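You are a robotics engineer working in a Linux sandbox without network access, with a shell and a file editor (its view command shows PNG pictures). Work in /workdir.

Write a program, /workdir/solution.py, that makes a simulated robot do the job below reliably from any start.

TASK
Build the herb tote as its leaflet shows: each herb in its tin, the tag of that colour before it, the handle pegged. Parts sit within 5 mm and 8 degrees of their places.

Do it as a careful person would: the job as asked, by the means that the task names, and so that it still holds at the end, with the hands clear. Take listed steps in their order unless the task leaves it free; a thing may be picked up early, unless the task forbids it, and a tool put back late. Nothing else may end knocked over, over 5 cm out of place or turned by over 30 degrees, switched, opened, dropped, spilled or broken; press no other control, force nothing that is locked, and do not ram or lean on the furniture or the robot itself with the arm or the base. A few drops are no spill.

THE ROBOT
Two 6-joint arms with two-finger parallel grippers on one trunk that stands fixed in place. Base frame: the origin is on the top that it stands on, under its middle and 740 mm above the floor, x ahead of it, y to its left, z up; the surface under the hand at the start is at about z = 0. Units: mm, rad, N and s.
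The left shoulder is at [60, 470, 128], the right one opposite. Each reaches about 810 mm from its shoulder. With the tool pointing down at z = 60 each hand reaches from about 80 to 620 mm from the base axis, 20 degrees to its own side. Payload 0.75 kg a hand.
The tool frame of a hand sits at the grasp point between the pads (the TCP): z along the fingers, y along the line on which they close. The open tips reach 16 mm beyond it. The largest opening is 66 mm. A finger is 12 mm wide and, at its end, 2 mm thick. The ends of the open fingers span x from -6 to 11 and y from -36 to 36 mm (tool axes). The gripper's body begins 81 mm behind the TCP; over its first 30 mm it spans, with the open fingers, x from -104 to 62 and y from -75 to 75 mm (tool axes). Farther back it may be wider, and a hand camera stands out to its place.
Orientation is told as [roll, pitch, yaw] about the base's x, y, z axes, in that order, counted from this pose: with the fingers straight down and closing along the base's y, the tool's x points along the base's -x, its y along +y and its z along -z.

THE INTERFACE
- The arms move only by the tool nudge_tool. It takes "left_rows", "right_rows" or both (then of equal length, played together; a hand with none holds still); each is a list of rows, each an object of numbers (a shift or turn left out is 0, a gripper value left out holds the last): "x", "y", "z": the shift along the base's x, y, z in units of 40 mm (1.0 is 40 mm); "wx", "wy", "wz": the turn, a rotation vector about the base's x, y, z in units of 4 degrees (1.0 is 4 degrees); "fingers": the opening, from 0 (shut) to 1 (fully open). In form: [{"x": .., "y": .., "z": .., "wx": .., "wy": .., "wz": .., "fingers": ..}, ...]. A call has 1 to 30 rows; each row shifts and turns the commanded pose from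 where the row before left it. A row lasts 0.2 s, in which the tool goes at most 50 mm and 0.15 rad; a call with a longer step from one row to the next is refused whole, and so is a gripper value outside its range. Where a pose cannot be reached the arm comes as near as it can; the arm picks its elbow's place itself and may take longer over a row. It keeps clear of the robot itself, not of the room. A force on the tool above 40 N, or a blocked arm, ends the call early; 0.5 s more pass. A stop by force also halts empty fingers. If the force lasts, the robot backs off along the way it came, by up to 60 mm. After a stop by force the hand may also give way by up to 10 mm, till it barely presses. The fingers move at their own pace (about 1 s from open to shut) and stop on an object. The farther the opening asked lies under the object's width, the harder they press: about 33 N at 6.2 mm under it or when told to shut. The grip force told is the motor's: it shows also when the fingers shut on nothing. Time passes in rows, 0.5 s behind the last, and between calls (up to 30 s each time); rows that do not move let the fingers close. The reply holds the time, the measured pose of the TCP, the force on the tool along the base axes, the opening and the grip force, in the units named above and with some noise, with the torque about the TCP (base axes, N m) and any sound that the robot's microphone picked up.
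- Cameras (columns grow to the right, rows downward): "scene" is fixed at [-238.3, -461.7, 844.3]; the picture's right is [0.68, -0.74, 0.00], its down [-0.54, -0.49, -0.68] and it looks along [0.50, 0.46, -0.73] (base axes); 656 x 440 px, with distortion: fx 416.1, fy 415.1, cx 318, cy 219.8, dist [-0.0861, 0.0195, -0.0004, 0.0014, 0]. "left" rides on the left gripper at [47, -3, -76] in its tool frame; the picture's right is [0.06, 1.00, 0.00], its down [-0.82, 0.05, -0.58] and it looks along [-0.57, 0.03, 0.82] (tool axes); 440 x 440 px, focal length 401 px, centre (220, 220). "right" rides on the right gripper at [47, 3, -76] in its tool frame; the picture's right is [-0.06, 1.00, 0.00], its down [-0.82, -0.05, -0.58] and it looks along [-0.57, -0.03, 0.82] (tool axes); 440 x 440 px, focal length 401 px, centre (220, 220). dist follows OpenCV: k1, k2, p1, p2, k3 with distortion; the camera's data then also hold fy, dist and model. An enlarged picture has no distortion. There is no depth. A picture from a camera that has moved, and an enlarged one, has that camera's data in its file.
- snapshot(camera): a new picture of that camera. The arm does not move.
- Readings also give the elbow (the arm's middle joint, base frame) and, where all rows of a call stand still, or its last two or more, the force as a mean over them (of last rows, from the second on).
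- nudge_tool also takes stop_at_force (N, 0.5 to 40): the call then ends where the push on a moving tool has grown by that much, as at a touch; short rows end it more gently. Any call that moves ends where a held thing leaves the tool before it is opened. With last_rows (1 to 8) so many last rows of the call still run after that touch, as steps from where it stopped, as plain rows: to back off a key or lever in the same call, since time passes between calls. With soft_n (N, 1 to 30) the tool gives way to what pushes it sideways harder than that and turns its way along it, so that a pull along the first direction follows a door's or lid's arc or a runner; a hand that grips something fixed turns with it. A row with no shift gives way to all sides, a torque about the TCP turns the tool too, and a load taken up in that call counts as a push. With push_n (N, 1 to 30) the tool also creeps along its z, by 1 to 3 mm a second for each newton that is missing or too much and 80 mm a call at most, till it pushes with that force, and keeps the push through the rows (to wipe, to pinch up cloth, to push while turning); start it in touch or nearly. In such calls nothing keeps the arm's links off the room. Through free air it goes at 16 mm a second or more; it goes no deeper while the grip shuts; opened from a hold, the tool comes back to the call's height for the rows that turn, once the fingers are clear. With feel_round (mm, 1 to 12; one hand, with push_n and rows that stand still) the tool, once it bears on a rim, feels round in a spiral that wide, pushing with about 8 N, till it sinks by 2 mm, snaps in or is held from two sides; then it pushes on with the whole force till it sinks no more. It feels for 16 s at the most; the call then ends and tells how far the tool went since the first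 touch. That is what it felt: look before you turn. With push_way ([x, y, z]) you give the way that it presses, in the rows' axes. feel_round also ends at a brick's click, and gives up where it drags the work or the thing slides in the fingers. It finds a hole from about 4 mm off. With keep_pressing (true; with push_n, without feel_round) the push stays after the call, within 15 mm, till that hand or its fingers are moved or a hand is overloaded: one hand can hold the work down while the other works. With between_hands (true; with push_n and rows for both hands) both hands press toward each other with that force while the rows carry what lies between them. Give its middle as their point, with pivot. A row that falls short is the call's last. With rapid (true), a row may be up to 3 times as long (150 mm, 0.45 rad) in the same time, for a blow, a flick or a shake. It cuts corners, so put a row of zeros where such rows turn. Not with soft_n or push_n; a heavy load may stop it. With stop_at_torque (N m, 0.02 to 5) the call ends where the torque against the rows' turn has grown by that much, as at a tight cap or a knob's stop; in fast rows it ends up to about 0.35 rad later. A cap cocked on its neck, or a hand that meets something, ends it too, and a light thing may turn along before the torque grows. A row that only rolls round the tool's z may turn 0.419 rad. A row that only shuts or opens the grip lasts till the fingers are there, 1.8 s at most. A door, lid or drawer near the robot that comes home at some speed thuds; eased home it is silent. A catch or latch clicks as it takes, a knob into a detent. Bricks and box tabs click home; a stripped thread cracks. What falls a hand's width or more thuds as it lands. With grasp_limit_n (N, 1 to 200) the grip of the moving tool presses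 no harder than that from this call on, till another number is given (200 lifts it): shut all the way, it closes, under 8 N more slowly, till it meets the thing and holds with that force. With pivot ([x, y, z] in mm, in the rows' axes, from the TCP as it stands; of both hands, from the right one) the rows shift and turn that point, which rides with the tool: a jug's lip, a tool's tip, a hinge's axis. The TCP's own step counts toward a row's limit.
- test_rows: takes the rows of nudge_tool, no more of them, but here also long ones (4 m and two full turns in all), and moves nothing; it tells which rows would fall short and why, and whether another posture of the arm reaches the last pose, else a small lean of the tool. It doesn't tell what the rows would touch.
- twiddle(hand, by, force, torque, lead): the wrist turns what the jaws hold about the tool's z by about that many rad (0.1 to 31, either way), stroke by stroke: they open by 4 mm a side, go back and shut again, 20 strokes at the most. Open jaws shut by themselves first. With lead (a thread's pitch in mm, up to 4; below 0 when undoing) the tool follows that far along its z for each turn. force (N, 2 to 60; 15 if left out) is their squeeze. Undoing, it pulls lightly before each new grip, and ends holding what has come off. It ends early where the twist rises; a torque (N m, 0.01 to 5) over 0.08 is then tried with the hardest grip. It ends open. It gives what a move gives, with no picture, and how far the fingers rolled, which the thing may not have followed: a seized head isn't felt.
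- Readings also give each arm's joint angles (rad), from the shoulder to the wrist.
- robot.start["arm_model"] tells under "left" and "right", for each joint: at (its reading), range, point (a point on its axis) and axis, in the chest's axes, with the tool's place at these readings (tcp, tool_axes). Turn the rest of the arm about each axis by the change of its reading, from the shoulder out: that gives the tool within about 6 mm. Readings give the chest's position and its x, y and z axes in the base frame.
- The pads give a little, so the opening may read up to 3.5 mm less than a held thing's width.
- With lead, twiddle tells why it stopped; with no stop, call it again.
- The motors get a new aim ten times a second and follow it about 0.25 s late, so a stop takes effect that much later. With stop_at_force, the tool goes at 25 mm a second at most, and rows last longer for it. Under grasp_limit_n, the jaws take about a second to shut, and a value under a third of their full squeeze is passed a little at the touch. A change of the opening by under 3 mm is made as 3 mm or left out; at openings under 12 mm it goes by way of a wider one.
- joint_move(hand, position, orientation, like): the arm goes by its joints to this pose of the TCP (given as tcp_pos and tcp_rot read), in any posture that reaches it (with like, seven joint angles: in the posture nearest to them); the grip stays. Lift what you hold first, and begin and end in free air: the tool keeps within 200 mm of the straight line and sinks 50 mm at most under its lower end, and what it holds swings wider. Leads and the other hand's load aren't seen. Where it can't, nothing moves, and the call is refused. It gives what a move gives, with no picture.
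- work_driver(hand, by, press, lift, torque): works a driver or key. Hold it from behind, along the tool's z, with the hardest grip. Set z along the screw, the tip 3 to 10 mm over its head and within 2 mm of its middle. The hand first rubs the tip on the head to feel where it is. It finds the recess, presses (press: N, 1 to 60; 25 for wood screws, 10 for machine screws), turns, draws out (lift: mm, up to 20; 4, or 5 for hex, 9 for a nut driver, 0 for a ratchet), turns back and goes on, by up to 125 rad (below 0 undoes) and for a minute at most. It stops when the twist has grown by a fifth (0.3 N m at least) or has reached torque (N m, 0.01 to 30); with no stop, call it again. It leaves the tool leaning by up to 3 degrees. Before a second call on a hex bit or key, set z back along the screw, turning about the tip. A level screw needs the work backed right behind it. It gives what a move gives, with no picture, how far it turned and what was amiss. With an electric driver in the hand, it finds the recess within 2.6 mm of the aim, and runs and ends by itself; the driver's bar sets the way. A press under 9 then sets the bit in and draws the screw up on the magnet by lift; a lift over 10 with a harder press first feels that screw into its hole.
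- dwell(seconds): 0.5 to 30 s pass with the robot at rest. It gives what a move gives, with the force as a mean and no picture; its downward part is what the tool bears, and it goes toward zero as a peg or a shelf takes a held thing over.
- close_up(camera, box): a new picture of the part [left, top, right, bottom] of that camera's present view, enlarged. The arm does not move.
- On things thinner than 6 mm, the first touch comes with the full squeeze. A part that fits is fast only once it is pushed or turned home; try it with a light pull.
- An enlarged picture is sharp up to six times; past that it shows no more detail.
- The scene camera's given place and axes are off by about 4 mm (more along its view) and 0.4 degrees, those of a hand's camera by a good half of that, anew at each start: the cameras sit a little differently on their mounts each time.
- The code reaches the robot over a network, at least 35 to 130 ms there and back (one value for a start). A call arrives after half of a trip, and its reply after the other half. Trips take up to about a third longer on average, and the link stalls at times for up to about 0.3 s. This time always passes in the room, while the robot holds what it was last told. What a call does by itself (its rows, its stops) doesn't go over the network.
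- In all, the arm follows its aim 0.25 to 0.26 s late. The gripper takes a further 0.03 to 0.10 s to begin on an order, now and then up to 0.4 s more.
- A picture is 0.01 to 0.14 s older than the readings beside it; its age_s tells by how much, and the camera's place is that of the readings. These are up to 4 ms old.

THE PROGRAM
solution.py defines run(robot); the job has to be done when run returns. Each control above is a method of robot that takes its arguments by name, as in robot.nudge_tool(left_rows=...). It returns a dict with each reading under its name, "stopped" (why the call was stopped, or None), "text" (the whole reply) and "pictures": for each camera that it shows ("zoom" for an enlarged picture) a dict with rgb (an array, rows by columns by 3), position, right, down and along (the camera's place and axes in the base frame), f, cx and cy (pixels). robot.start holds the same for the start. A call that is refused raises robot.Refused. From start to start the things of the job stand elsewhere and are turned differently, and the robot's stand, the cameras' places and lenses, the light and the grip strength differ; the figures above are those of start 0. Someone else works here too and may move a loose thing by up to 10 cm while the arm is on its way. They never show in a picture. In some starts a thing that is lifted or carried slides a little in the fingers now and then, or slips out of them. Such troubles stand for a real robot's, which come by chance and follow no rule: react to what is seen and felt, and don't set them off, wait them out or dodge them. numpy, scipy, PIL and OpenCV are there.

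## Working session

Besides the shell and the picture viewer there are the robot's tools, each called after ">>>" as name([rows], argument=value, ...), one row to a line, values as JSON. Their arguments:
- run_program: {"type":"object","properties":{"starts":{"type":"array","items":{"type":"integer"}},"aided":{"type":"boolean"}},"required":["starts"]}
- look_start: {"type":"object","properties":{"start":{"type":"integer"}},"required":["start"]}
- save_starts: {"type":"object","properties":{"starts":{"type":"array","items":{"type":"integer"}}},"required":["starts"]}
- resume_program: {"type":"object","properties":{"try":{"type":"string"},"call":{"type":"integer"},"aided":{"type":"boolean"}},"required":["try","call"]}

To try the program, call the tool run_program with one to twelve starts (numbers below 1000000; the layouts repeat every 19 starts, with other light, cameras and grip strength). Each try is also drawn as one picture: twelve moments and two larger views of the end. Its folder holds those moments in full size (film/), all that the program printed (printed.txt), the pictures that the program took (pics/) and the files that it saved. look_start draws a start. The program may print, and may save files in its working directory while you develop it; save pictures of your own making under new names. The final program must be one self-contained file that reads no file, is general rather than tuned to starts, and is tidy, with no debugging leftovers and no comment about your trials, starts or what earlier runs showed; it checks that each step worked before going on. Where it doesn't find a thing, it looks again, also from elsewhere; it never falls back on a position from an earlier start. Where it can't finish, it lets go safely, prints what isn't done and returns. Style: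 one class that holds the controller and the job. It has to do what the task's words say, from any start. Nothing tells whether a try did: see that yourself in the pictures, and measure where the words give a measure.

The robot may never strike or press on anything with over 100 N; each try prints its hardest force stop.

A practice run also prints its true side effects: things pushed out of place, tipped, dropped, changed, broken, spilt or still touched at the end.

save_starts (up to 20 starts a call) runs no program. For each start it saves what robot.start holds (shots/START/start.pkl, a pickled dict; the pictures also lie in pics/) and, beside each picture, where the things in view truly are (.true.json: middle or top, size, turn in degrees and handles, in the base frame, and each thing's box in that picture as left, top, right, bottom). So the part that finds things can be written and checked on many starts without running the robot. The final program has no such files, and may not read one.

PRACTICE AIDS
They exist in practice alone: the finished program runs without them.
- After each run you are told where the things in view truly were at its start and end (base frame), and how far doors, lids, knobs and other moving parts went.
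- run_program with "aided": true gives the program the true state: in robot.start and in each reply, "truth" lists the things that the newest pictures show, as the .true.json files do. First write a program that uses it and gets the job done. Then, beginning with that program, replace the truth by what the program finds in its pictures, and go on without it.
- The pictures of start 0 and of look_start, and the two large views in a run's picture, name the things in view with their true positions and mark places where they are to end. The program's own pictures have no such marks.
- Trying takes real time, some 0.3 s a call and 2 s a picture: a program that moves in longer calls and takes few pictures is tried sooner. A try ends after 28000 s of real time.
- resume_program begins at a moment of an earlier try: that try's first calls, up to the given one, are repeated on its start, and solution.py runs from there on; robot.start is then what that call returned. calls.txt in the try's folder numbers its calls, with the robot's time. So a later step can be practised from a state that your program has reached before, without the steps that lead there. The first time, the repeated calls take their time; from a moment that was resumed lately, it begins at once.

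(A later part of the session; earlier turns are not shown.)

```bash
cd /workdir; cat src/45_find.py src/55_track.py
```

```text
    # ---------------------------------------------------------------- finding parts by their colour

    @staticmethod
    def pixel_grid(view, step):
        rows, columns = (np.arange(0, size, step) for size in view.rgb.shape[:2])
        return np.stack(np.meshgrid(columns, rows), -1)

    def spots_seen(self, view, step, z):
        """Where the rays of every step-th pixel meet a level plane."""
        grid = self.pixel_grid(view, step)
        rays = self.rays(view, grid.reshape(-1, 2))
        reach = (view.pose[2, 3] - z) / np.maximum(-rays[:, 2:], 0.05)
        return (view.pose[:3, 3] + rays * np.maximum(reach, 1)).reshape(grid.shape[:2] + (3,))

    def learn_light(self, leaflet, table):
        """Takes each camera's white from the leaflet's paper, and the light's fall-off from the table."""
        corner, up, across = self.leaflet.corners[:3]
        shares = box(np.linspace(0.1, 0.9, 25), np.linspace(0.1, 0.9, 20), (0,))
        sheet, papers = corner + shares[:, :2] @ np.array([across - corner, up - corner]), {}
        for view in leaflet:
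            pixels = self.project(view, sheet).astype(int)
            pixels = pixels[((pixels > 0) & (pixels < view.size)).all(1)]
            seen = view.rgb[pixels[:, 1], pixels[:, 0]].astype(float)
            papers.setdefault(view.camera, []).extend(seen[seen.sum(1) >= np.median(seen.sum(1))])
        self.gain = {camera: np.float32(PAPER / np.median(seen, 0)) for camera, seen in papers.items()}
        spots = np.vstack([self.spots_seen(view, 12, 0).reshape(-1, 3) for view in table])
        tones = np.vstack([self.tones(view)[::12, ::12].reshape(-1, 3) for view in table])
        bare = ((np.abs(tones[:, 1:] - PALETTE["table"][1:3]) < 0.04).all(1)
                & ((spots[:, :2] > TABLE_LOW) & (spots[:, :2] < TABLE_HIGH)).all(1))
        cells, shade = ((spots[bare, :2] - TABLE_LOW) // LIGHT_CELL).astype(int).T, tones[bare, 0]
        self.light = np.full(cells.max(1) + 1, np.median(shade))
        for blur, leeway in ((12, 0.6), (7, 0.3), (3.5, 0.2), (2.5, 0.2)):
            miss, sums = shade - self.light[tuple(cells)], np.zeros(self.light.shape + (2,))
            np.add.at(sums, tuple(cells), np.c_[miss, np.ones(len(miss))] * np.exp(-0.5 * (miss[:, None] / leeway) ** 2))
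            sums = cv2.GaussianBlur(sums, (0, 0), blur)
            self.light += sums[..., 0] / (sums[..., 1] + 0.5)

    def labels(self, view):
        """For each pixel, the number of the palette's colour that it shows most likely."""
        if not hasattr(view, "labels"):
            tones = cv2.GaussianBlur(self.tones(view), (0, 0), 0.9)
            cells = np.float32((self.spots_seen(view, 8, 10)[..., :2] - TABLE_LOW) / LIGHT_CELL - 0.5)
            light = cv2.remap(self.light.T, cells, None, cv2.INTER_LINEAR, borderMode=cv2.BORDER_REPLICATE)
            tones[..., 0] -= cv2.resize(light, tones.shape[1::-1])
            view.labels, least = np.full(tones.shape[:2], len(PALETTE), np.uint8), np.full(tones.shape[:2], 15, np.float32)
            for number, entry in enumerate(PALETTE.values()):
                a, b = unit(np.array(entry[1:3]))
                axes = np.array([[1, 0, 0], [0, a, b], [0, -b, a]]) / np.array(entry[3:])[:, None]
                away = cv2.transform(tones, np.c_[axes, -axes @ entry[:3]])
                cost = cv2.transform(away * away, np.array([[1, 1, 1, 2 * np.log(np.prod(entry[3:]) / 2e-4)]]))
                view.labels[cost < least], least = number, np.minimum(cost, least)
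        return view.labels

    def shows(self, view, colours):
        return np.isin(np.arange(256), [[*PALETTE, None].index(colour) for colour in colours]).astype(np.uint8)[self.labels(view)]

    def votes(self, views, worlds, colours, z, low, high):
        """For a grid on a level plane: the share of the pictures in which each spot shows one of these colours."""
        size = tuple(((high - low) / CELL).astype(int) + 1)
        shown, seen = np.zeros((2,) + size[::-1], np.float32)
        backdrop = gather([("room", np.eye(4), solid) for solid in (self.leaflet, self.wall)])
        for view, world in zip(views, worlds):
            spots = self.spots_seen(view, 8, z)
            clear = ((spots[..., :2] > low - 20) & (spots[..., :2] < high + 20)).all(-1) & (spots[..., 2] < z + 1)
            if clear.any():
                clear[clear] = ~(hidden(world, view.pose[:3, 3], spots[clear], -1.5)
                                 | hidden(backdrop, view.pose[:3, 3], self.spots_seen(view, 8, 0)[clear], -4))
                weight = cv2.resize(clear.astype(np.float32), view.rgb.shape[1::-1])
                plane = np.c_[CELL * X, CELL * Y, np.r_[low, z] - view.pose[:3, 3]]
                lens = np.c_[view.focal * X, view.focal * Y, np.r_[view.centre, 1]] @ view.pose[:3, :3].T @ plane
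                for total, picture in ((shown, weight * self.shows(view, colours)), (seen, weight)):
                    total += cv2.warpPerspective(picture, lens, size, flags=cv2.INTER_LINEAR | cv2.WARP_INVERSE_MAP)
        return shown / (seen + 0.5)

    def sightings(self, model, rest, views, worlds, area):
        """The poses, in one rest and with the middle in an area, at which a part's outline best covers its colour."""
        turn, lift, level = spin(rest[0]), rest[1], rest[2]
        corners = (model.corners - model.middle) @ turn.T
        radius = np.linalg.norm(corners[:, :2], axis=1).max()
        low, high = np.maximum(area[0] - radius - 16, TABLE_LOW - 40), np.minimum(area[1] + radius + 16, TABLE_HIGH + 40)
        votes = self.votes(views, worlds, model.colours, level, low, high)
        votes = cv2.morphologyEx(votes, cv2.MORPH_CLOSE, np.ones((int(np.ptp(corners, axis=0)[:2].min() / 24) * 2 + 1,) * 2))
        half, round_one = int((radius + 16) / CELL), len(model.outline) and abs(turn[2, 2]) > 0.9
        best, yaws = np.full(votes.shape, -1.0), np.zeros(votes.shape)
        for yaw in np.linspace(0, np.pi, 1 if round_one else int(radius / 2.5), endpoint=False):
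            outline = cv2.convexHull(np.int32(16 * ((corners @ about(Z, yaw).T)[:, :2] / CELL + half)))
            inside = cv2.fillConvexPoly(np.zeros((2 * half + 1,) * 2, np.uint8), outline, 1, shift=4)
            away = CELL * cv2.distanceTransform(1 - inside, cv2.DIST_L2, 3)
            around = (away > 4) & (away < 14)
            score = cv2.filter2D(votes, -1, inside / inside.sum() - 0.8 * around / around.sum(), borderType=0)
            yaws[score > best], best = yaw, np.maximum(score, best)
        spots, found = low + CELL * np.stack(np.indices(votes.shape)[::-1], -1), []
        best[((spots < area[0]) | (spots > area[1])).any(-1)] = -1
        while len(found) < (4 if radius > 80 else 12) and best.max() > max(0.08, 0.25 * found[0][0] if found else 0):
            cell = np.array(np.unravel_index(best.argmax(), best.shape)[::-1])
            facing = about(Z, yaws[cell[1], cell[0]]) @ turn
            frame = pose(np.r_[low + CELL * cell, lift - corners[:, 2].min()], facing) @ pose(-model.middle)
            cover, claimed = best.max(), cv2.convexHull(np.int32((apply(frame, model.corners)[:, :2] - low) / CELL))
            if self.overlap(model, frame, worlds[0]) < 0.45:
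                found.append((cover, frame))
                cv2.polylines(cv2.fillConvexPoly(best, claimed, -1.0), [claimed], True, -1.0, 5)
            cv2.circle(best, cell.tolist(), 3, -1.0, -1)
        return found

    @staticmethod
    def overlap(model, frame, world):
        """The share of a part that would lie inside other things."""
        return (gaps(world, apply(frame, model.core)[:, None], 0) < -0.5).mean()

    def body(self, name, frame, shift, turn):
        """A part to be fitted, with the likely errors of its pose along and about the base's axes."""
        model = SHAPES[kind_of(name)]
        return Record(name=name, model=model, pose=frame, pivot=apply(frame, model.middle),
                      doubt=np.diag(np.r_[np.broadcast_to(shift, 3), np.broadcast_to(turn, 3)]))

    def outline_reach(self, model, middle, views, worlds):
        """How far a small part's colour reaches from its middle in each picture, in sixteen directions."""
        ways, rows = ring(1, 0, 16)[:, :2], []
        for view, world in zip(views, worlds):
            scale, centre = view.focal / max(apply(inverse(view.pose), middle)[2], 1), self.project(view, middle)
            if not ((centre > 0) & (centre < view.size)).all() or hidden(world, view.pose[:3, 3], middle[None]):
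                continue
            blobs = cv2.connectedComponents(cv2.morphologyEx(self.shows(view, model.colours), cv2.MORPH_OPEN,
                                                             np.ones((3, 3))))[1]
            spots = np.argwhere(blobs)[:, ::-1]
            away, blobs = np.linalg.norm(spots - centre, axis=1) / scale, blobs[spots[:, 1], spots[:, 0]]
            spots = spots[np.isin(blobs, blobs[away < 15]) & (away < 42)]
            if len(spots) > 150 * scale ** 2:
                rows.append((view, centre, scale, ((spots - centre) @ ways.T).max(0) / scale))
        return ways, rows

    def tumbled(self, model, middle, views, worlds):
        """The poses that best give a small part, which may lie any way, the outlines seen."""
        ways, rows = self.outline_reach(model, middle, views, worlds)
        if len(rows) < 2:
            return []
        corners = model.corners[ConvexHull(model.corners).vertices] - model.middle
        slopes = np.vstack([ways @ view.pose[:3, :2].T for view, *_ in rows])
        turns, shift = Rotation.random(2500, random_state=1).as_matrix(), np.zeros((2500, 3))
        for shake in (0.1, 0.05, 0):
            points = (middle + shift)[:, None] + corners @ turns.transpose(0, 2, 1)
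            miss = np.hstack([reach - ((self.project(view, points) - centre) @ ways.T).max(1) / scale
                              for view, centre, scale, reach in rows])
            for _ in range(3):
                weight = 1 / (1 + (np.minimum(miss, 0) / 3) ** 2)
                step = np.linalg.solve(np.einsum("nk,ka,kb->nab", weight, slopes, slopes, optimize=True) + 0.1 * np.eye(3),
                                       ((weight * miss) @ slopes)[..., None])[..., 0]
                shift, miss = shift + step, miss - step @ slopes.T
            order = np.argsort((np.log1p(miss ** 2) * np.where(miss > 0, 2, 1)).mean(1))[:300]
            alike = np.einsum("aij,bij->ab", turns[order], turns[order]) > 2.8
            order = order[~np.tril(alike, -1).any(1)][:12]
            leaders = pose(middle + shift[order], turns[order]) @ pose(-model.middle)
            turns = spin(shake * self.random.normal(size=(40 * len(order), 3))) @ np.repeat(turns[order], 40, 0)
            shift = np.repeat(shift[order], 40, 0)
        return leaders[:6]

    def lettering(self, frame, views, worlds):
        """How much darker a tag's face is where its name should be than just below that."""
        band, shades = box(np.linspace(-11, 11, 23), (-TAG_THICKNESS,), (2, 3, 4, 5)), [0]
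        for view, world in zip(views, worlds):
            eye, spots = view.pose[:3, 3], apply(frame, np.vstack([band, band * [1, 1, -1]]))
            pixels = self.project(view, spots).round().astype(int)
            if (unit(spots[0] - eye) @ frame[:3, 1] > 0.3 and ((pixels > 0) & (pixels < view.size)).all()
                    and not hidden(world, eye, spots).any()):
                upper, lower = self.tones(view)[pixels[:, 1], pixels[:, 0], 0].reshape(2, -1).mean(1)
                shades.append(lower - upper)
        return np.mean(shades)

    def search(self, name, views, area=(TABLE_LOW, TABLE_HIGH)):
        """The best fit of a part that rests somewhere in an area, or None."""
        model, best, tag = SHAPES[kind_of(name)], None, name.endswith("tag")
        worlds = [self.blockers(view, [name] + self.built * (name == "floor")) for view in views]
        for rest in model.rests:
            for cover, seen_at in self.sightings(model, rest, views, worlds, area):
                for frame in self.tumbled(model, apply(seen_at, model.middle), views, worlds) if tag else [seen_at]:
                    doubt = (1.5, 0.08) if tag else ((4, 4, 2.5), (0.006, 0.006, 8 / model.size.max()))
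                    body = self.body(name, frame, *doubt)
                    if model.size[0] > 150:
                        body.doubt[:3, :3] += 9 * np.outer(frame[:3, 0], frame[:3, 0])
                    self.fit([body], views, [worlds])
                    lettering = self.lettering(body.pose, views, worlds) if tag else 0
                    body.merit = cover * (body.support - 0.3 + 0.5 * lettering) * body.seen / (body.seen + 30)
                    body.merit -= (max(0, self.overlap(model, body.pose, worlds[0]) - 0.12)
                                   + 0.02 * max(0, -5 - apply(body.pose, model.corners)[:, 2].min()))
                    if best is None or body.merit > best.merit:
                        best = body
                if best and best.merit > 0.15 and best.support > 0.6:
                    return best
            if best and best.merit > 0.11:
                break
        return best if best and best.merit > 0.02 else None

    def strangers(self, views):
        """Boxes round the things that are no part of the kit. What has little table round it lies beyond the edge."""
        worlds, known = [self.blockers(view) for view in views], self.obstacles("left", other_arm=False)
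        known.planes[known.high[:, 2] <= 0, :, 3] = 1e6
        votes = self.votes(views, worlds, [*PALETTE, None][2:], 12, TABLE_LOW, TABLE_HIGH)
        bare, solid = self.votes(views, worlds, ["table"], 12, TABLE_LOW, TABLE_HIGH), votes > 0.6
        spots = TABLE_LOW + CELL * np.argwhere(solid)[:, ::-1]
        solid[solid] = gaps(known, np.c_[spots, np.full(len(spots), 12)][:, None], 0, 30) > 25
        count, blobs = cv2.connectedComponents(cv2.morphologyEx(np.uint8(solid), cv2.MORPH_OPEN, np.ones((8, 8))))
        boxes = []
        for number in range(1, count):
            away = CELL * cv2.distanceTransform(np.uint8(blobs != number), cv2.DIST_L2, 3)
            if number not in blobs[-1] and bare[(away > 20) & (away < 60)].mean() > 0.35:
                middle, size, angle = cv2.minAreaRect(np.float32(np.argwhere(blobs == number)[:, ::-1]))
                corners = TABLE_LOW + CELL * cv2.boxPoints((middle, np.add(size, 4), angle))
                boxes.append(convex(np.vstack([np.c_[corners, np.full(4, z)] for z in (0, CLUTTER_HEIGHT)])))
        return boxes

    # ---------------------------------------------------------------- keeping track of the parts

    def glance(self, points):
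        """Pictures of some points by all the cameras that face them as they stand."""
        return [view for view in (self.look_at(camera, points) for camera in self.mount) if view]

    def visit(self, hand, q, points):
        """The picture, if any, that an empty hand gets of some points from a posture."""
        if not self.travel(hand, q):
            return []
        self.set_fingers(hand, FULL_OPENING)
        return [view for view in [self.look_at(hand, points)] if view]

    def free_hands(self, spot):
        return sorted((hand for hand in HANDS if hand not in self.held), key=lambda hand: -SIDE[hand] * spot[1])

    def surroundings(self, name, spots):
        corners = apply(self.where(name), self.parts[name].shape.corners)
        corners = corners[np.linalg.norm(corners - spots[:, None], axis=-1).min(0) < 240]
        return np.vstack([corners] + [spot + box(*[(-40, 40)] * 3) for spot in spots])

    def insight(self, view, names, worlds, spots):
        """How firmly a view fixes a part, or the first against the others, at each spot: inverse covariances."""
        firm = []
        for name, world in zip(names, worlds):
            points, _, across = self.edges_seen(self.parts[name].shape, self.where(name), view, world)
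            weight = 1 / (1 + ((points - spots[:, None]) ** 2).sum(-1) / 45 ** 2)
            firm.append(np.einsum("sn,na,nb->sab", weight, across, across) + 1e-3 * np.eye(3))
        doubt = np.linalg.inv(firm[0]) + (np.linalg.inv(sum(firm[1:])) if firm[1:] else 0)
        return np.linalg.inv(doubt + 0.3 ** 2 * np.eye(3))

    def observe(self, names, spots, error, loose=0 * Z):
        """Pictures from as many places as it takes to measure a part, or one against others, with so small an error."""
        region, squash = self.surroundings(names[0], spots), np.eye(3) - 0.7 * np.outer(loose, loose)
        centre, near = (region.min(0) + region.max(0)) / 2, np.clip(1.15 * np.linalg.norm(np.ptp(region, axis=0)), 180, 400)

        def doubt(known):
            return np.sqrt(np.linalg.eigvalsh(squash @ np.linalg.inv(known) @ squash)[:, -1].mean())

        def gain(view):
            return self.insight(view, names, [self.blockers(view, [name]) for name in names], spots)

        views = self.glance(region)
        known = sum(map(gain, views), np.tile(np.eye(3) / 9, (len(spots), 1, 1)))
        for hand in self.free_hands(centre):
            if doubt(known) < error:
                break
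            postures, lens = self.vantages(hand, centre, near, near + 170)[:36], self.view_of(hand, self.lens[hand])
            worlds = [self.obstacles(hand, [name]) for name in names]
            gains = [self.insight(Record(**{**vars(lens), "pose": eye}), names, worlds, spots)
                     for eye in self.tool(hand, postures) @ self.mount[hand]]
            for _ in range(min(3, len(gains))):
                costs = [doubt(known + more) for more in gains] + 3e-5 * np.abs(postures - self.joints(hand)) @ SWING
                best = np.argmin(costs)
                if doubt(known) < error or doubt(known + gains[best]) > 0.95 * doubt(known):
                    break
                gains[best] = 0
                for view in self.visit(hand, postures[best], region):
                    views.append(view)
                    known = known + gain(view)
            if len(self.held) < 1 and doubt(known) > 2 * error:
                self.rest(hand)
            else:
                break
        return views

    def tracked(self, name, leeway=1.0):
        """A part as a body to be fitted, with the doubt that goes with how it is held or rests."""
        hand, model = self.holder_of(name), self.parts[name].shape
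        size = model.size.max()
        if hand:
            tool, lever = self.tool(hand), np.linalg.norm((self.load(hand) - 11 * Z)[:, ::2], axis=1).max()
            tilt = min(0.07, 3 / size + 0.005)
            body = self.body(name, self.where(name), np.array([2, 1.2, 2]), [tilt, min(0.15, 6 / lever), tilt])
            body.pivot, body.doubt = apply(tool, 11 * Z), np.kron(np.eye(2), tool[:3, :3]) @ body.doubt
        elif name in BOARDS and name in self.built:
            body = self.body(name, self.where(name), 1.2, 0.008)
            body.pivot, hinge = body.pose[:3, 3], body.pose[:3, 1]
            body.doubt[3:, 3:] += 0.028 * np.outer(hinge, hinge)
        else:
            tilt = 2.5 / size if name != "floor" else 0.003
            body = self.body(name, self.where(name), 1.5, np.array([tilt, tilt, 2.5 / size]))
        if name == "handle" or hand and name in SLATS:
            body.doubt[:3, :3] += 3 * np.outer(body.pose[:3, 0], body.pose[:3, 0])
        body.doubt *= leeway
        return body

    def note(self, name, frame, without=()):
        """Takes a measured pose for true. What is built moves with the floor."""
        hand = self.holder_of(name)
        if hand:
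            self.held[hand].grip = inverse(self.tool(hand)) @ frame
        if name == "floor":
            for other in set(self.built) - set(without):
                self.parts[other].pose = frame @ inverse(self.where(name)) @ self.parts[other].pose
        self.parts[name].pose = frame

    def measure(self, names, views):
        """Updates the poses of parts from pictures. Gives the names of those that the pictures bear out.

        A part that fits poorly is sought farther off, and a long one also further along itself.
        """
        def merit(body):
            prior = self.tracked(body.name)
            step = step_between(pose(prior.pivot), body.pose @ inverse(prior.pose) @ pose(prior.pivot))
            return body.seen * (body.support - 0.3) - 12 * np.log1p(np.sum(np.linalg.solve(prior.doubt, step) ** 2) / 5)

        def refitted(name, frame, leeway):
            body = self.tracked(name, leeway)
            body.pose = frame
            self.fit([body], result.views)
            return body

        bodies = [self.tracked(name) for name in dict.fromkeys(names)]
        result, changed = self.fit(bodies, views), False
        for k, body in enumerate(bodies if result else ()):
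            for leeway in (2, 3.5):
                if bodies[k].support < 0.58 and body.seen > 12:
                    bodies[k] = max(bodies[k], refitted(body.name, self.where(body.name), leeway), key=merit)
            if body.name in SLATS + ("handle",) and body.seen > 12 and (k == 0 or body.name == "handle"):
                slid = max((refitted(body.name, bodies[k].pose @ pose(shift * X), 0.8) for shift in (0, -12, -6, 6, 12)),
                           key=merit)
                if np.linalg.norm(slid.pose[:3, 3] - bodies[k].pose[:3, 3]) > 3.5:
                    bodies[k] = slid
            changed |= np.abs(apply(bodies[k].pose, body.model.corners) - apply(body.pose, body.model.corners)).max() > 1
            bodies[k].doubt = body.doubt / 2
        if changed:
            self.fit(bodies, views)
        good = {body.name: body.pose for body in bodies
                if body.support > 0.42 and body.seen > max(12, len(body.model.edges) / 11)}
        for name, frame in good.items():
            self.note(name, frame, good)
        return set(good)

    def colour_shares(self, name, views):
        """How much of a part shows its colour in pictures: where it should be, and a little aside in each direction."""
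        model, shown = self.parts[name].shape, []
        points = apply(self.where(name), model.core) + 14 * unit(box(*[(0, -1, 1)] * 3))[:, None]
        for view in views:
            pixels = self.project(view, points).round().astype(int)
            seen = ((pixels >= 0) & (pixels < view.size)).all((0, 2))
            seen[seen] = ~hidden(self.blockers(view, [name]), view.pose[:3, 3], points[0, seen], -2)
            shown.append(self.shows(view, model.colours)[pixels[:, seen, 1], pixels[:, seen, 0]])
        shown = np.hstack(shown)
        return shown.mean(1) if shown.shape[1] > 15 else None

    def colour_fits(self, name, views):
        shares = self.colour_shares(name, views)
        return shares is None or shares[0] > max(0.4, 0.7 * shares.max())

    def look_round(self, centre, radius, count):
        """Pictures of a patch of the table, from sides as unlike as can be."""
        region, near = centre + box((-radius, radius), (-radius, radius), (-20, 20)), np.clip(2.6 * radius, 180, 400)
        views, ways = [view for view in [self.look_at("scene", region)] if view], [-Z]
        for hand in self.free_hands(centre):
            if len(ways) <= count:
                self.rest(OTHER[hand])
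                postures, world = self.vantages(hand, centre, near, near + 110), self.obstacles(hand)
                eyes = (self.tool(hand, postures) @ self.mount[hand])[:, :3, 3]
                clear = [not hidden(world, eye, centre[None] + 45 * unit(eye - centre))[0] for eye in eyes]
                sides = unit(eyes - centre)
                fitness = np.where(clear & (sides[:, 2] > 0.4), 0.5 * sides[:, 2], -9) if len(eyes) else np.zeros(0)
                while len(ways) <= count and (fitness > 0).any():
                    best = np.argmax(fitness + np.linalg.norm(sides[:, None] - ways, axis=-1).min(1))
                    fitness[best], fresh = -9, self.visit(hand, postures[best], region)
                    views, ways = views + fresh, ways + [sides[best]] * len(fresh)
        return views

    def find(self, name, views, centre=None, radius=0):
        """Searches pictures for a part, round a spot or all over the table. Tells whether it is there."""
        area = (TABLE_LOW, TABLE_HIGH) if centre is None else (centre[:2] - radius, centre[:2] + radius)
        body = self.search(name, views, area)
        if body is None or body.support < 0.46 or body.merit < 0.04:
            return False
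        self.parts.setdefault(name, Record(shape=body.model, pose=body.pose))
        turned = name == "floor" and body.pose[:3, 0] @ self.where(name)[:3, 0] < 0
        self.note(name, body.pose @ pose(rotation=TWO_WAYS[int(turned)]))
        return True

    def middle(self, name):
        return apply(self.where(name), self.parts[name].shape.middle)

    def key_spots(self, name):
        return apply(self.where(name), PEG_HOLES) if name == "handle" else self.middle(name)[None]

    def locate(self, name):
        """Makes sure where a loose part lies now, and searches ever wider if it is gone."""
        if name in self.parts:
            centre = self.middle(name)
            if name in TAGS and centre[2] < 60:
                if self.find(name, self.look_round(centre, 40, 4), centre, 20):
                    return
            elif self.measure([name], self.observe([name], self.key_spots(name), 0.45)):
                return
            if self.find(name, self.look_round(centre, 130 + SHAPES[kind_of(name)].size[0] / 4, 6), centre, 140):
                return self.locate(name) if name in TAGS else None
        require(self.find(name, self.table_pictures(40)), "it was not found")
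```

```bash
cd /workdir; cat src/30_camera.py src/35_survey.py src/40_fit.py
```

```text
    # ---------------------------------------------------------------- cameras

    @staticmethod
    def given_pose(picture):
        axes = np.array([picture["right"], picture["down"], picture["along"]], float).T
        return pose(picture["position"], Rotation.from_matrix(axes).as_matrix())

    def place_view(self, view):
        """Works out where the camera truly was."""
        view.tool = view.given
        if view.camera in HANDS:
            view.tool = self.tool(view.camera, self.motors(view.camera, view.told[view.camera]) + self.offset[view.camera])
        view.pose = view.tool @ self.mount[view.camera]

    def look(self, camera, window=None):
        """A picture without distortion: all that the camera sees, or an enlarged window of it."""
        height, width = self.lens[camera]["rgb"].shape[:2]
        window = [0, 0, width, height] if window is None else [int(round(edge)) for edge in window]
        picture = self.call("close_up", camera=camera, box=window)["pictures"]["zoom"]
        if camera in HANDS:
            self.told[camera] = self.given_pose(picture) @ inverse(self.given_mount[camera])
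            self.read[camera] = self.motors(camera, self.told[camera])
        return self.view_of(camera, picture)

    def view_of(self, camera, picture):
        """A picture's lens, with the camera and the arms as they stand now."""
        view = Record(camera=camera, rgb=np.ascontiguousarray(picture["rgb"], np.uint8), focal=picture["f"],
                      size=np.array(picture["rgb"].shape[1::-1]), centre=np.array([picture["cx"], picture["cy"]]) - 0.5,
                      given=self.given_pose(picture), told=dict(self.told), width=dict(self.width))
        self.place_view(view)
        return view

    def look_at(self, camera, points, border=1.08):
        """An enlarged picture round some points, or None where the camera can't have them in view."""
        whole = self.view_of(camera, self.lens[camera])
        pixels, size = self.project(whole, points), whole.size
        if ((pixels > 0) & (pixels < size)).all(1).mean() < 0.1:
            return None
        low, high = np.clip(pixels.min(0), 0, size), np.clip(pixels.max(0), 0, size)
        half = size / 2 * np.clip(((high - low) / size).max() * border, 1 / 6, 1)
        middle = np.clip((low + high) / 2, half, size - half)
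        return self.look(camera, np.r_[middle - half, middle + half])

    @staticmethod
    def project(view, points):
        local = (points - view.pose[:3, 3]) @ view.pose[:3, :3]
        return local[..., :2] / np.maximum(local[..., 2:], 1.0) * view.focal + view.centre

    @staticmethod
    def rays(view, pixels):
        return np.c_[(pixels - view.centre) / view.focal, np.ones(len(pixels))] @ view.pose[:3, :3].T

    def aiming(self, hand, eyes, targets, rolls):
        """Joint angles that put the hand's camera at the eyes, facing the targets."""
        along = unit(np.asarray(targets, float) - eyes)
        outward = unit((eyes - SHOULDER[hand]) * [1, 1, 0])
        right = unit(np.cross(-outward - Z, along))
        axes = np.stack([right, np.cross(along, right), along], -1) @ about(Z, rolls)
        return self.solve(hand, pose(eyes, axes) @ inverse(self.mount[hand]))

    def vantages(self, hand, target, near, far, count=5000):
        """Free postures in which the hand's camera faces a spot."""
        ways = unit(self.random.normal(size=(count, 3)))
        ways[:, 2] = np.abs(ways[:, 2])
        eyes = target + ways * self.random.uniform(near, far, (count, 1))
        q = self.aiming(hand, eyes, target, self.random.uniform(-np.pi, np.pi, count))
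        q = q[(self.leeway(hand, q) > 0.1) & (q[:, 4] > 0.55) & (np.abs(q[:, 0] + 0.3 * SIDE[hand]) < 1.6)][:160]
        return q[self.clearance(hand, q, self.obstacles(hand), hand_balls(FULL_OPENING), 36) > 35] if len(q) else q

    # ---------------------------------------------------------------- first look and calibration

    def rest(self, hand):
        """Takes an empty hand out of the way."""
        if hand not in self.held and np.abs(self.joints(hand) - REST[hand]).max() > 0.1:
            self.travel(hand, REST[hand])

    def rise(self):
        """Brings both hands from their start to above all that may stand on the table."""
        for hand in HANDS:
            raised = self.joints(hand) + np.outer(np.arange(0.1, 0.7, 0.05), [0, -1, 0.1, 0, 0.4, 0])
            high = self.tool(hand, raised)[:, 2, 3] > 335
            self.follow(hand, [raised[high.argmax() if high.any() else -1]])
        self.room = list(UNSEEN)
        for hand in HANDS:
            self.rest(hand)

    def table_pictures(self, scatter=0.0):
        """Pictures of the whole table: from above by both hands, and by the fixed camera in enlarged windows."""
        views = []
        for hand in HANDS:
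            world, balls = self.obstacles(hand), hand_balls(FULL_OPENING)
            spots = SURVEY * [1, SIDE[hand], 1, 1, SIDE[hand]] + scatter * self.random.uniform(-1, 1, SURVEY.shape)
            for spot in spots:
                q = self.aiming(hand, spot[:3], np.r_[spot[3:], 0], np.radians(np.arange(-180, 180, 10)))
                q = q[(self.leeway(hand, q) > 0.03) & (self.clearance(hand, q, world, balls) > 15)]
                if len(q) and self.travel(hand, q[np.argmin(np.abs(q - self.joints(hand)) @ SWING)]):
                    views.append(self.look(hand))
            self.rest(hand)
        patch = box((-165, 165), (-125, 125), (0, 60))
        views += [self.look_at("scene", patch + (x, y, 0)) for x in (190, 520) for y in range(-400, 700, 250)]
        return [view for view in views if view]

    def leaflet_pictures(self):
        views = []
        for hand in HANDS:
            for q in self.leaflet_postures(hand, self.obstacles(hand), hand_balls(FULL_OPENING)):
                if self.travel(hand, q):
                    views.append(self.look(hand, (45, 45, 395, 395)))
            self.rest(hand)
        return views + [view for view in [self.look_at("scene", LEAFLET_ZONE + box((-80, 80), (-260, 300), (-130, 130)))] if view]

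    def leaflet_postures(self, hand, world, balls, count=10):
        """Postures, as unlike as can be, in which the hand's camera faces the leaflet."""
        eyes = self.random.uniform((100, -450, 280), (560, 500, 620), (9000, 3))
        away = np.linalg.norm(eyes - LEAFLET_ZONE, axis=1)
        eyes = eyes[(away > 330) & (away < 560) & (unit(eyes - LEAFLET_ZONE) @ LEAFLET_FACING > 0.68)]
        q = self.aiming(hand, eyes, LEAFLET_ZONE, self.random.uniform(-np.pi, np.pi, len(eyes)))
        q = q[(self.leeway(hand, q) > 0.08) & (q[:, 4] > 0.6) & (np.abs(q[:, 2] - 1.55) < 0.8)][:500]
        q = q[self.clearance(hand, q, world, balls) > 20]
        chosen = [q[0]]
        while len(chosen) <= count:
            distance = np.linalg.norm((q[:, None] - chosen) * [1.5, 1.5, 1.2, 1, 1.2, 0.6], axis=-1)
            chosen.append(q[distance.min(1).argmax()])
        chosen, tour = chosen[1:], [self.joints(hand)]
        while chosen:
            tour.append(chosen.pop(np.argmin(np.abs(chosen - tour[-1]) @ SWING)))
        return tour[1:]

    def leaflet_matches(self, views):
        """Spots of the leaflet's print that show in two pictures: both pictures' numbers, both pixels."""
        sift, matcher, rows = cv2.SIFT_create(900), cv2.BFMatcher(), []
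        found = [sift.detectAndCompute(cv2.cvtColor(view.rgb, cv2.COLOR_RGB2GRAY), None) for view in views]
        for a, b in itertools.combinations([k for k, (spots, _) in enumerate(found) if len(spots) > 30], 2):
            pixels = np.array([found[a][0][best.queryIdx].pt + found[b][0][best.trainIdx].pt
                               for best, second in matcher.knnMatch(found[a][1], found[b][1], k=2)
                               if best.distance < 0.75 * second.distance])
            if len(pixels) >= 25:
                agree = np.flatnonzero(cv2.findHomography(pixels[:, :2], pixels[:, 2:], cv2.RANSAC, 1.2)[1])
                if len(agree) >= 20:
                    rows += [np.r_[a, b, pair - 0.25] for pair in pixels[self.random.permutation(agree)[:25]]]
        return np.array(rows).reshape(-1, 6)

    def calibrate(self, views):
        """Finds the joints' offsets, the cameras' mounts and the leaflet, from pictures of its flat print."""
        matches = self.leaflet_matches(views)
        if len(matches) < 500:
            return False
        first, second = matches[:, :2].T.astype(int)
        focal, centre = np.array([[view.focal] for view in views]), np.array([view.centre for view in views])
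        sights = np.c_[(matches[:, 2:4] - centre[first]) / focal[first], np.ones(len(first))]
        on_hand = np.repeat([4.0, 0.004], 3)
        spread = np.r_[np.full(12, 0.03), on_hand, on_hand, 1.7 * on_hand, 200, 0.5, 0.5,
                       np.full(6, 5.0), np.full(3 * len(views), 0.002)]

        def misses(scaled):
            values = scaled * spread
            self.offset = dict(zip(HANDS, values[:12].reshape(2, 6)))
            self.shift = dict(zip(HANDS, values[33:39].reshape(2, 3)))
            for camera, step in zip(HANDS + ("scene",), values[12:30].reshape(3, 6)):
                self.mount[camera] = moved(self.given_mount[camera], step)
            for view in views:
                self.place_view(view)
            frames = np.array([view.pose for view in views])
            eyes, axes = frames[:, :3, 3], spin(values[39:].reshape(-1, 3)) @ frames[:, :3, :3]
            facing = spin(np.r_[0, values[31:33]]) @ LEAFLET_FACING
            rays = np.einsum("nij,nj->ni", axes[first], sights)
            depth = ((LEAFLET_ZONE - eyes[first]) @ facing + values[30]) / (rays @ facing)
            spots = eyes[first] + rays * depth[:, None]
            local = np.einsum("nji,nj->ni", axes[second], spots - eyes[second])
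            pixels = local[:, :2] / local[:, 2:] * focal[second] + centre[second]
            return np.r_[(pixels - matches[:, 4:]).ravel() / 0.8, scaled], spots, facing

        scaled = np.zeros(len(spread))
        for turn in range(7):
            miss = misses(scaled)[0]
            slope = np.array([misses(scaled + 1e-4 * along)[0] - miss for along in np.eye(len(scaled))]) / 1e-4
            slope[33:39, :2 * len(matches)] *= turn > 2
            weight = np.where(np.arange(len(miss)) < 2 * len(matches), 1 / (1 + (turn > 1) * miss ** 2 / 4), 1)
            scaled = scaled - np.linalg.solve((slope * weight) @ slope.T, slope @ (weight * miss))
        miss, spots, facing = misses(scaled)
        across = unit(np.cross(Z, facing))
        up = np.cross(facing, across)
        foot = spots.mean(0) - up * spots[:, 2].mean() / up[2]
        foot += across * np.percentile((spots - foot) @ across, (0.3, 99.7)).mean()
        sheet = foot + box((-222, 222), (0, 303), (2,)) @ np.array([across, up, facing])
        self.leaflet = convex(np.vstack([sheet, sheet[1::2] * [1, 1, 0] - 60 * facing * [1, 1, 0]]))
        self.wall = convex(box((sheet[1::2, 0].mean() + 50, 1000), (-1200, 1200), (0, 1200)))
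        for hand in HANDS:
            change = self.motors(hand, self.told[hand]) - self.read[hand]
            self.read[hand], self.aim[hand] = self.read[hand] + change, self.aim[hand] + change
        return np.median(np.abs(miss)) < 1

    def level(self, views):
        """Shifts each arm and the fixed camera so that all see the tote's floor at one place, flat on the table."""
        floor = self.parts["floor"]
        across = unit(floor.pose[:3, 1] * [1, 1, 0]) * np.sign(floor.pose[:2, 1] @ floor.pose[:2, 3])
        floor.pose = pose(floor.pose[:3, 3] * [1, 1, 0], np.c_[np.cross(across, Z), across, Z])
        for camera in self.mount:
            own, body = [view for view in views if view.camera == camera], self.body("floor", floor.pose, 2.5, 0.005)
            self.fit([body], own)
            if body.support > 0.45 and body.seen > 100:
                change = floor.pose[:3, 3] - body.pose[:3, 3]
                if camera in HANDS:
                    self.shoulder[camera] = self.shoulder[camera] + change
                else:
                    self.mount[camera] = pose(change @ own[0].given[:3, :3]) @ self.mount[camera]
        for view in views:
            self.place_view(view)

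    # ---------------------------------------------------------------- measuring parts by their edges

    def blockers(self, view, without=()):
        """All that may stand between a camera and what it looks at."""
        arms = [entry for hand in HANDS
                for entry in self.arm_solids(hand, self.motors(hand, view.told[hand]) + self.offset[hand],
                                             view.width[hand])]
        world = gather(arms + self.fixed_solids() + self.part_solids(without) + [("room", np.eye(4), self.leaflet)])
        world.planes[(world.planes @ np.r_[view.pose[:3, 3], 1]).max(1) < 12, :, 3] = 1e6
        return world

    def tones(self, view):
        """The picture as logarithms of brightness and of two colour ratios."""
        if not hasattr(view, "tones"):
            view.tones = cv2.transform(np.log(view.rgb * self.gain[view.camera] + np.float32(12)),
                                       np.array([[0.25, 0.5, 0.25], [1, -1, 0], [0, -1, 1]]))
        return view.tones

    @staticmethod
    def edges_of(model, frame, eye):
        """Points on a part's edges and outline as seen from an eye, and the edges' directions."""
        local = apply(inverse(frame), eye)
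        edges, (z, radius) = [model.edges], model.outline.T
        for side in (1, -1):
            angle = np.arctan2(local[1], local[0]) + side * np.arccos(np.minimum(radius / np.hypot(*local[:2]), 1))
            edges.append(np.c_[radius * np.cos(angle), radius * np.sin(angle), z, np.outer(np.ones(len(z)), Z)])
        edges = np.vstack(edges)
        return apply(frame, edges[:, :3]), edges[:, 3:] @ frame[:3, :3].T

    def edges_seen(self, model, frame, view, world):
        """The points on a part's edges that a view shows, with the directions along and across the edges."""
        eye = view.pose[:3, 3]
        points, along = self.edges_of(model, frame, eye)
        pixels, sight = self.project(view, points), points - eye
        across = np.cross(unit(sight), along)
        seen = np.flatnonzero(((pixels > 3) & (pixels < view.size - 4)).all(1)
                              & (np.linalg.norm(across, axis=1) > 0.15) & (sight @ view.pose[:3, 2] > 40))
        if len(seen):
            seen = seen[~hidden(model.bulk, apply(inverse(frame), eye), apply(inverse(frame), points[seen]),
                                1.2 if len(model.outline) else 0.3)]
            seen = seen[~hidden(world, eye, points[seen], 0.3)]
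        return points[seen], along[seen], unit(across[seen])

    def edge_marks(self, model, frame, view, world, reach):
        """For points on a part's edges: where across them, within reach, the picture changes, and how much."""
        points, along, across = self.edges_seen(model, frame, view, world)
        if len(points) < 4:
            return None
        sight = points - view.pose[:3, 3]
        grain = np.median(np.linalg.norm(sight, axis=1)) / view.focal
        step = max(reach / 24, 0.5 * grain)
        half = max(round(reach / step), 4) + 3
        offsets = np.arange(-half, half + 1) * step
        picture = cv2.GaussianBlur(self.tones(view), (0, 0), max(0.6, 0.8 * step / grain))
        spots = self.project(view, points[:, None, None] + offsets[:, None, None] * across[:, None, None]
                             + np.array([[-1.2], [0], [1.2]]) * along[:, None, None]).astype(np.float32)
        profile = cv2.remap(picture, spots.reshape(len(points), -1, 2), None, cv2.INTER_LINEAR,
                            borderMode=cv2.BORDER_REPLICATE).reshape(len(points), -1, 3, 3).mean(2)
        change = np.linalg.norm((profile[:, 4:] - profile[:, :-4]) * (1, 1.3, 1.3), axis=-1)
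        before, here, after = change[:, :-2], change[:, 1:-1], change[:, 2:]
        strength = np.where((here > before) & (here >= after), here ** 2 / (here ** 2 + 0.06 ** 2), 0)
        strength *= np.sqrt(here / (here + 0.15))
        places = offsets[3:-3] + step * (after - before) / np.maximum(2 * (2 * here - before - after), 1e-6)
        best = np.argsort(-strength, axis=1)[:, :6]
        return Record(points=points, across=across, grain=np.full(len(points), grain),
                      places=np.take_along_axis(places, best, 1), strength=np.take_along_axis(strength, best, 1),
                      turns=np.cross(sight, across) @ view.pose[:3, :2])

    @staticmethod
    def mark_fit(marks, shifts, blur):
        """How well each of an edge point's marks agrees with that point shifted across its edge."""
        width = np.hypot(blur, 0.8 * marks.grain)[:, None]
        return marks.strength * np.exp(-0.5 * ((marks.places - shifts[..., None]) / width) ** 2)

    def best_shift(self, marks, slopes, reach, caution):
        """Tries many poses, given in units of their doubt, for the one that meets the most edges."""
        chosen = self.random.permutation(len(slopes))[:500]
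        marks, slopes = chosen_rows(marks, chosen), slopes[chosen]
        grid = np.linspace(-1.5 * reach, 1.5 * reach, 121)
        tries = self.random.normal(size=(2000, slopes.shape[1])) * np.linspace(0, 1.3, 2000)[:, None]
        scale = np.sqrt((slopes ** 2).mean(0)) + 1e-6
        for blur in np.geomspace(max(reach / 7, 0.7), 0.7, 4):
            table = self.mark_fit(marks, grid[:, None], blur).max(-1)
            table[[0, -1]] = table.mean(0)
            cells = np.clip((tries @ slopes.T - grid[0]) / (grid[1] - grid[0]) + 0.5, 0, 120).astype(np.int16)
            score = table[cells, np.arange(len(slopes))].mean(1) - caution * (tries ** 2).sum(1)
            leaders = tries[np.argsort(-score)[:30]]
            shake = self.random.normal(size=(900, len(scale))) * np.minimum(0.45 * blur / scale, 0.5)
            tries = np.vstack([leaders, np.tile(leaders, (30, 1)) + shake])
        return leaders[0]

    def fit(self, bodies, views, worlds=None):
        """Fits the poses of parts to the edges in pictures, and notes how well these bear each one out.

        A body has a model, a pose, a name, and its doubt: a pivot and a 6 x 6 matrix of likely steps about it.
        """
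        worlds = worlds or [[self.blockers(view, [body.name]) for view in views] for body in bodies]
        count, views = 6 * len(bodies), [Record(**{**vars(view), "tones": self.tones(view)}) for view in views]
        starts, eyes = [body.pose for body in bodies], [view.pose for view in views]
        values, mixed = np.zeros(count + 2 * len(views)), len({view.camera for view in views}) > 1
        wobble = [np.hypot(AIM_DOUBT, mixed * 1.2 / np.linalg.norm(eye[:3, 3] - bodies[0].pivot)) for eye in eyes]
        for stage in range(3):
            found, searches = [], []
            for b, body in enumerate(bodies):
                turns = skew(apply(body.pose, body.model.corners) - body.pivot) @ body.doubt[3:]
                sweep = np.linalg.norm(body.doubt[:3]) + 0.7 * np.linalg.norm(turns, axis=(1, 2)).mean()
                reach = np.clip(1.5 * sweep, 4, 25) if stage == 0 else 4.0 - stage
                for v, view in enumerate(views):
                    marks = self.edge_marks(body.model, body.pose, view, worlds[b][v], reach)
                    if marks:
                        marks.slopes = np.zeros((len(marks.points), len(values)))
                        marks.slopes[:, 6 * b:6 * b + 6] = np.c_[
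                            marks.across, np.cross(marks.points - body.pivot, marks.across)] @ body.doubt
                        marks.slopes[:, count + 2 * v:count + 2 * v + 2] = -wobble[v] * marks.turns
                        marks.view, marks.body = np.full((2, len(marks.points)), [[v], [b]])
                        found.append(marks)
                body.support, body.seen = 0.0, 0
                searches.append((slice(6 * b, 6 * b + 6), reach, 0.003))
            if not found:
                return None
            marks, origin = joined(found), values * (stage > 0)
            aims = [(slice(k, k + 2), 4.0, 0.015) for k in range(count, len(values), 2) if mixed and len(views) < 15]
            for columns, reach, caution in aims * (len(bodies) > 1) + searches + aims if stage == 0 else ():
                own, values[columns] = chosen_rows(marks, marks.slopes[:, columns].any(1)), 0
                if len(own.points):
                    own.places = own.places - (own.slopes @ values)[:, None]
                    values[columns] = self.best_shift(own, own.slopes[:, columns], reach, caution + 1.5 / len(own.points))
            for blur in ((1.2, 0.9), (0.9, 0.7, 0.5, 0.5), (0.5, 0.4, 0.4))[stage]:
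                agreement = self.mark_fit(marks, marks.slopes @ (values - origin), blur)
                wanted = np.take_along_axis(marks.places, agreement.argmax(1)[:, None], 1)[:, 0]
                weighted = marks.slopes.T * agreement.max(1) / (0.7 ** 2 + (2 * marks.grain) ** 2)
                certainty = weighted @ marks.slopes + np.eye(len(values))
                values = np.linalg.solve(certainty, weighted @ (wanted + marks.slopes @ origin))
            for b, body in enumerate(bodies):
                body.pose = moved(pose(body.pivot), body.doubt @ values[6 * b:6 * b + 6]) @ pose(-body.pivot) @ starts[b]
            for v, view in enumerate(views):
                view.pose = eyes[v] @ pose(rotation=spin(np.r_[wobble[v] * values[count + 2 * v:][:2], 0]))
        agreement = self.mark_fit(marks, marks.slopes @ (values - origin), 0.5).max(1)
        for b, body in enumerate(bodies):
            if (marks.body == b).any():
                body.support, body.seen = agreement[marks.body == b].mean(), (marks.body == b).sum()
        return Record(marks=marks, views=views, agreement=agreement, covariance=np.linalg.inv(certainty))
```

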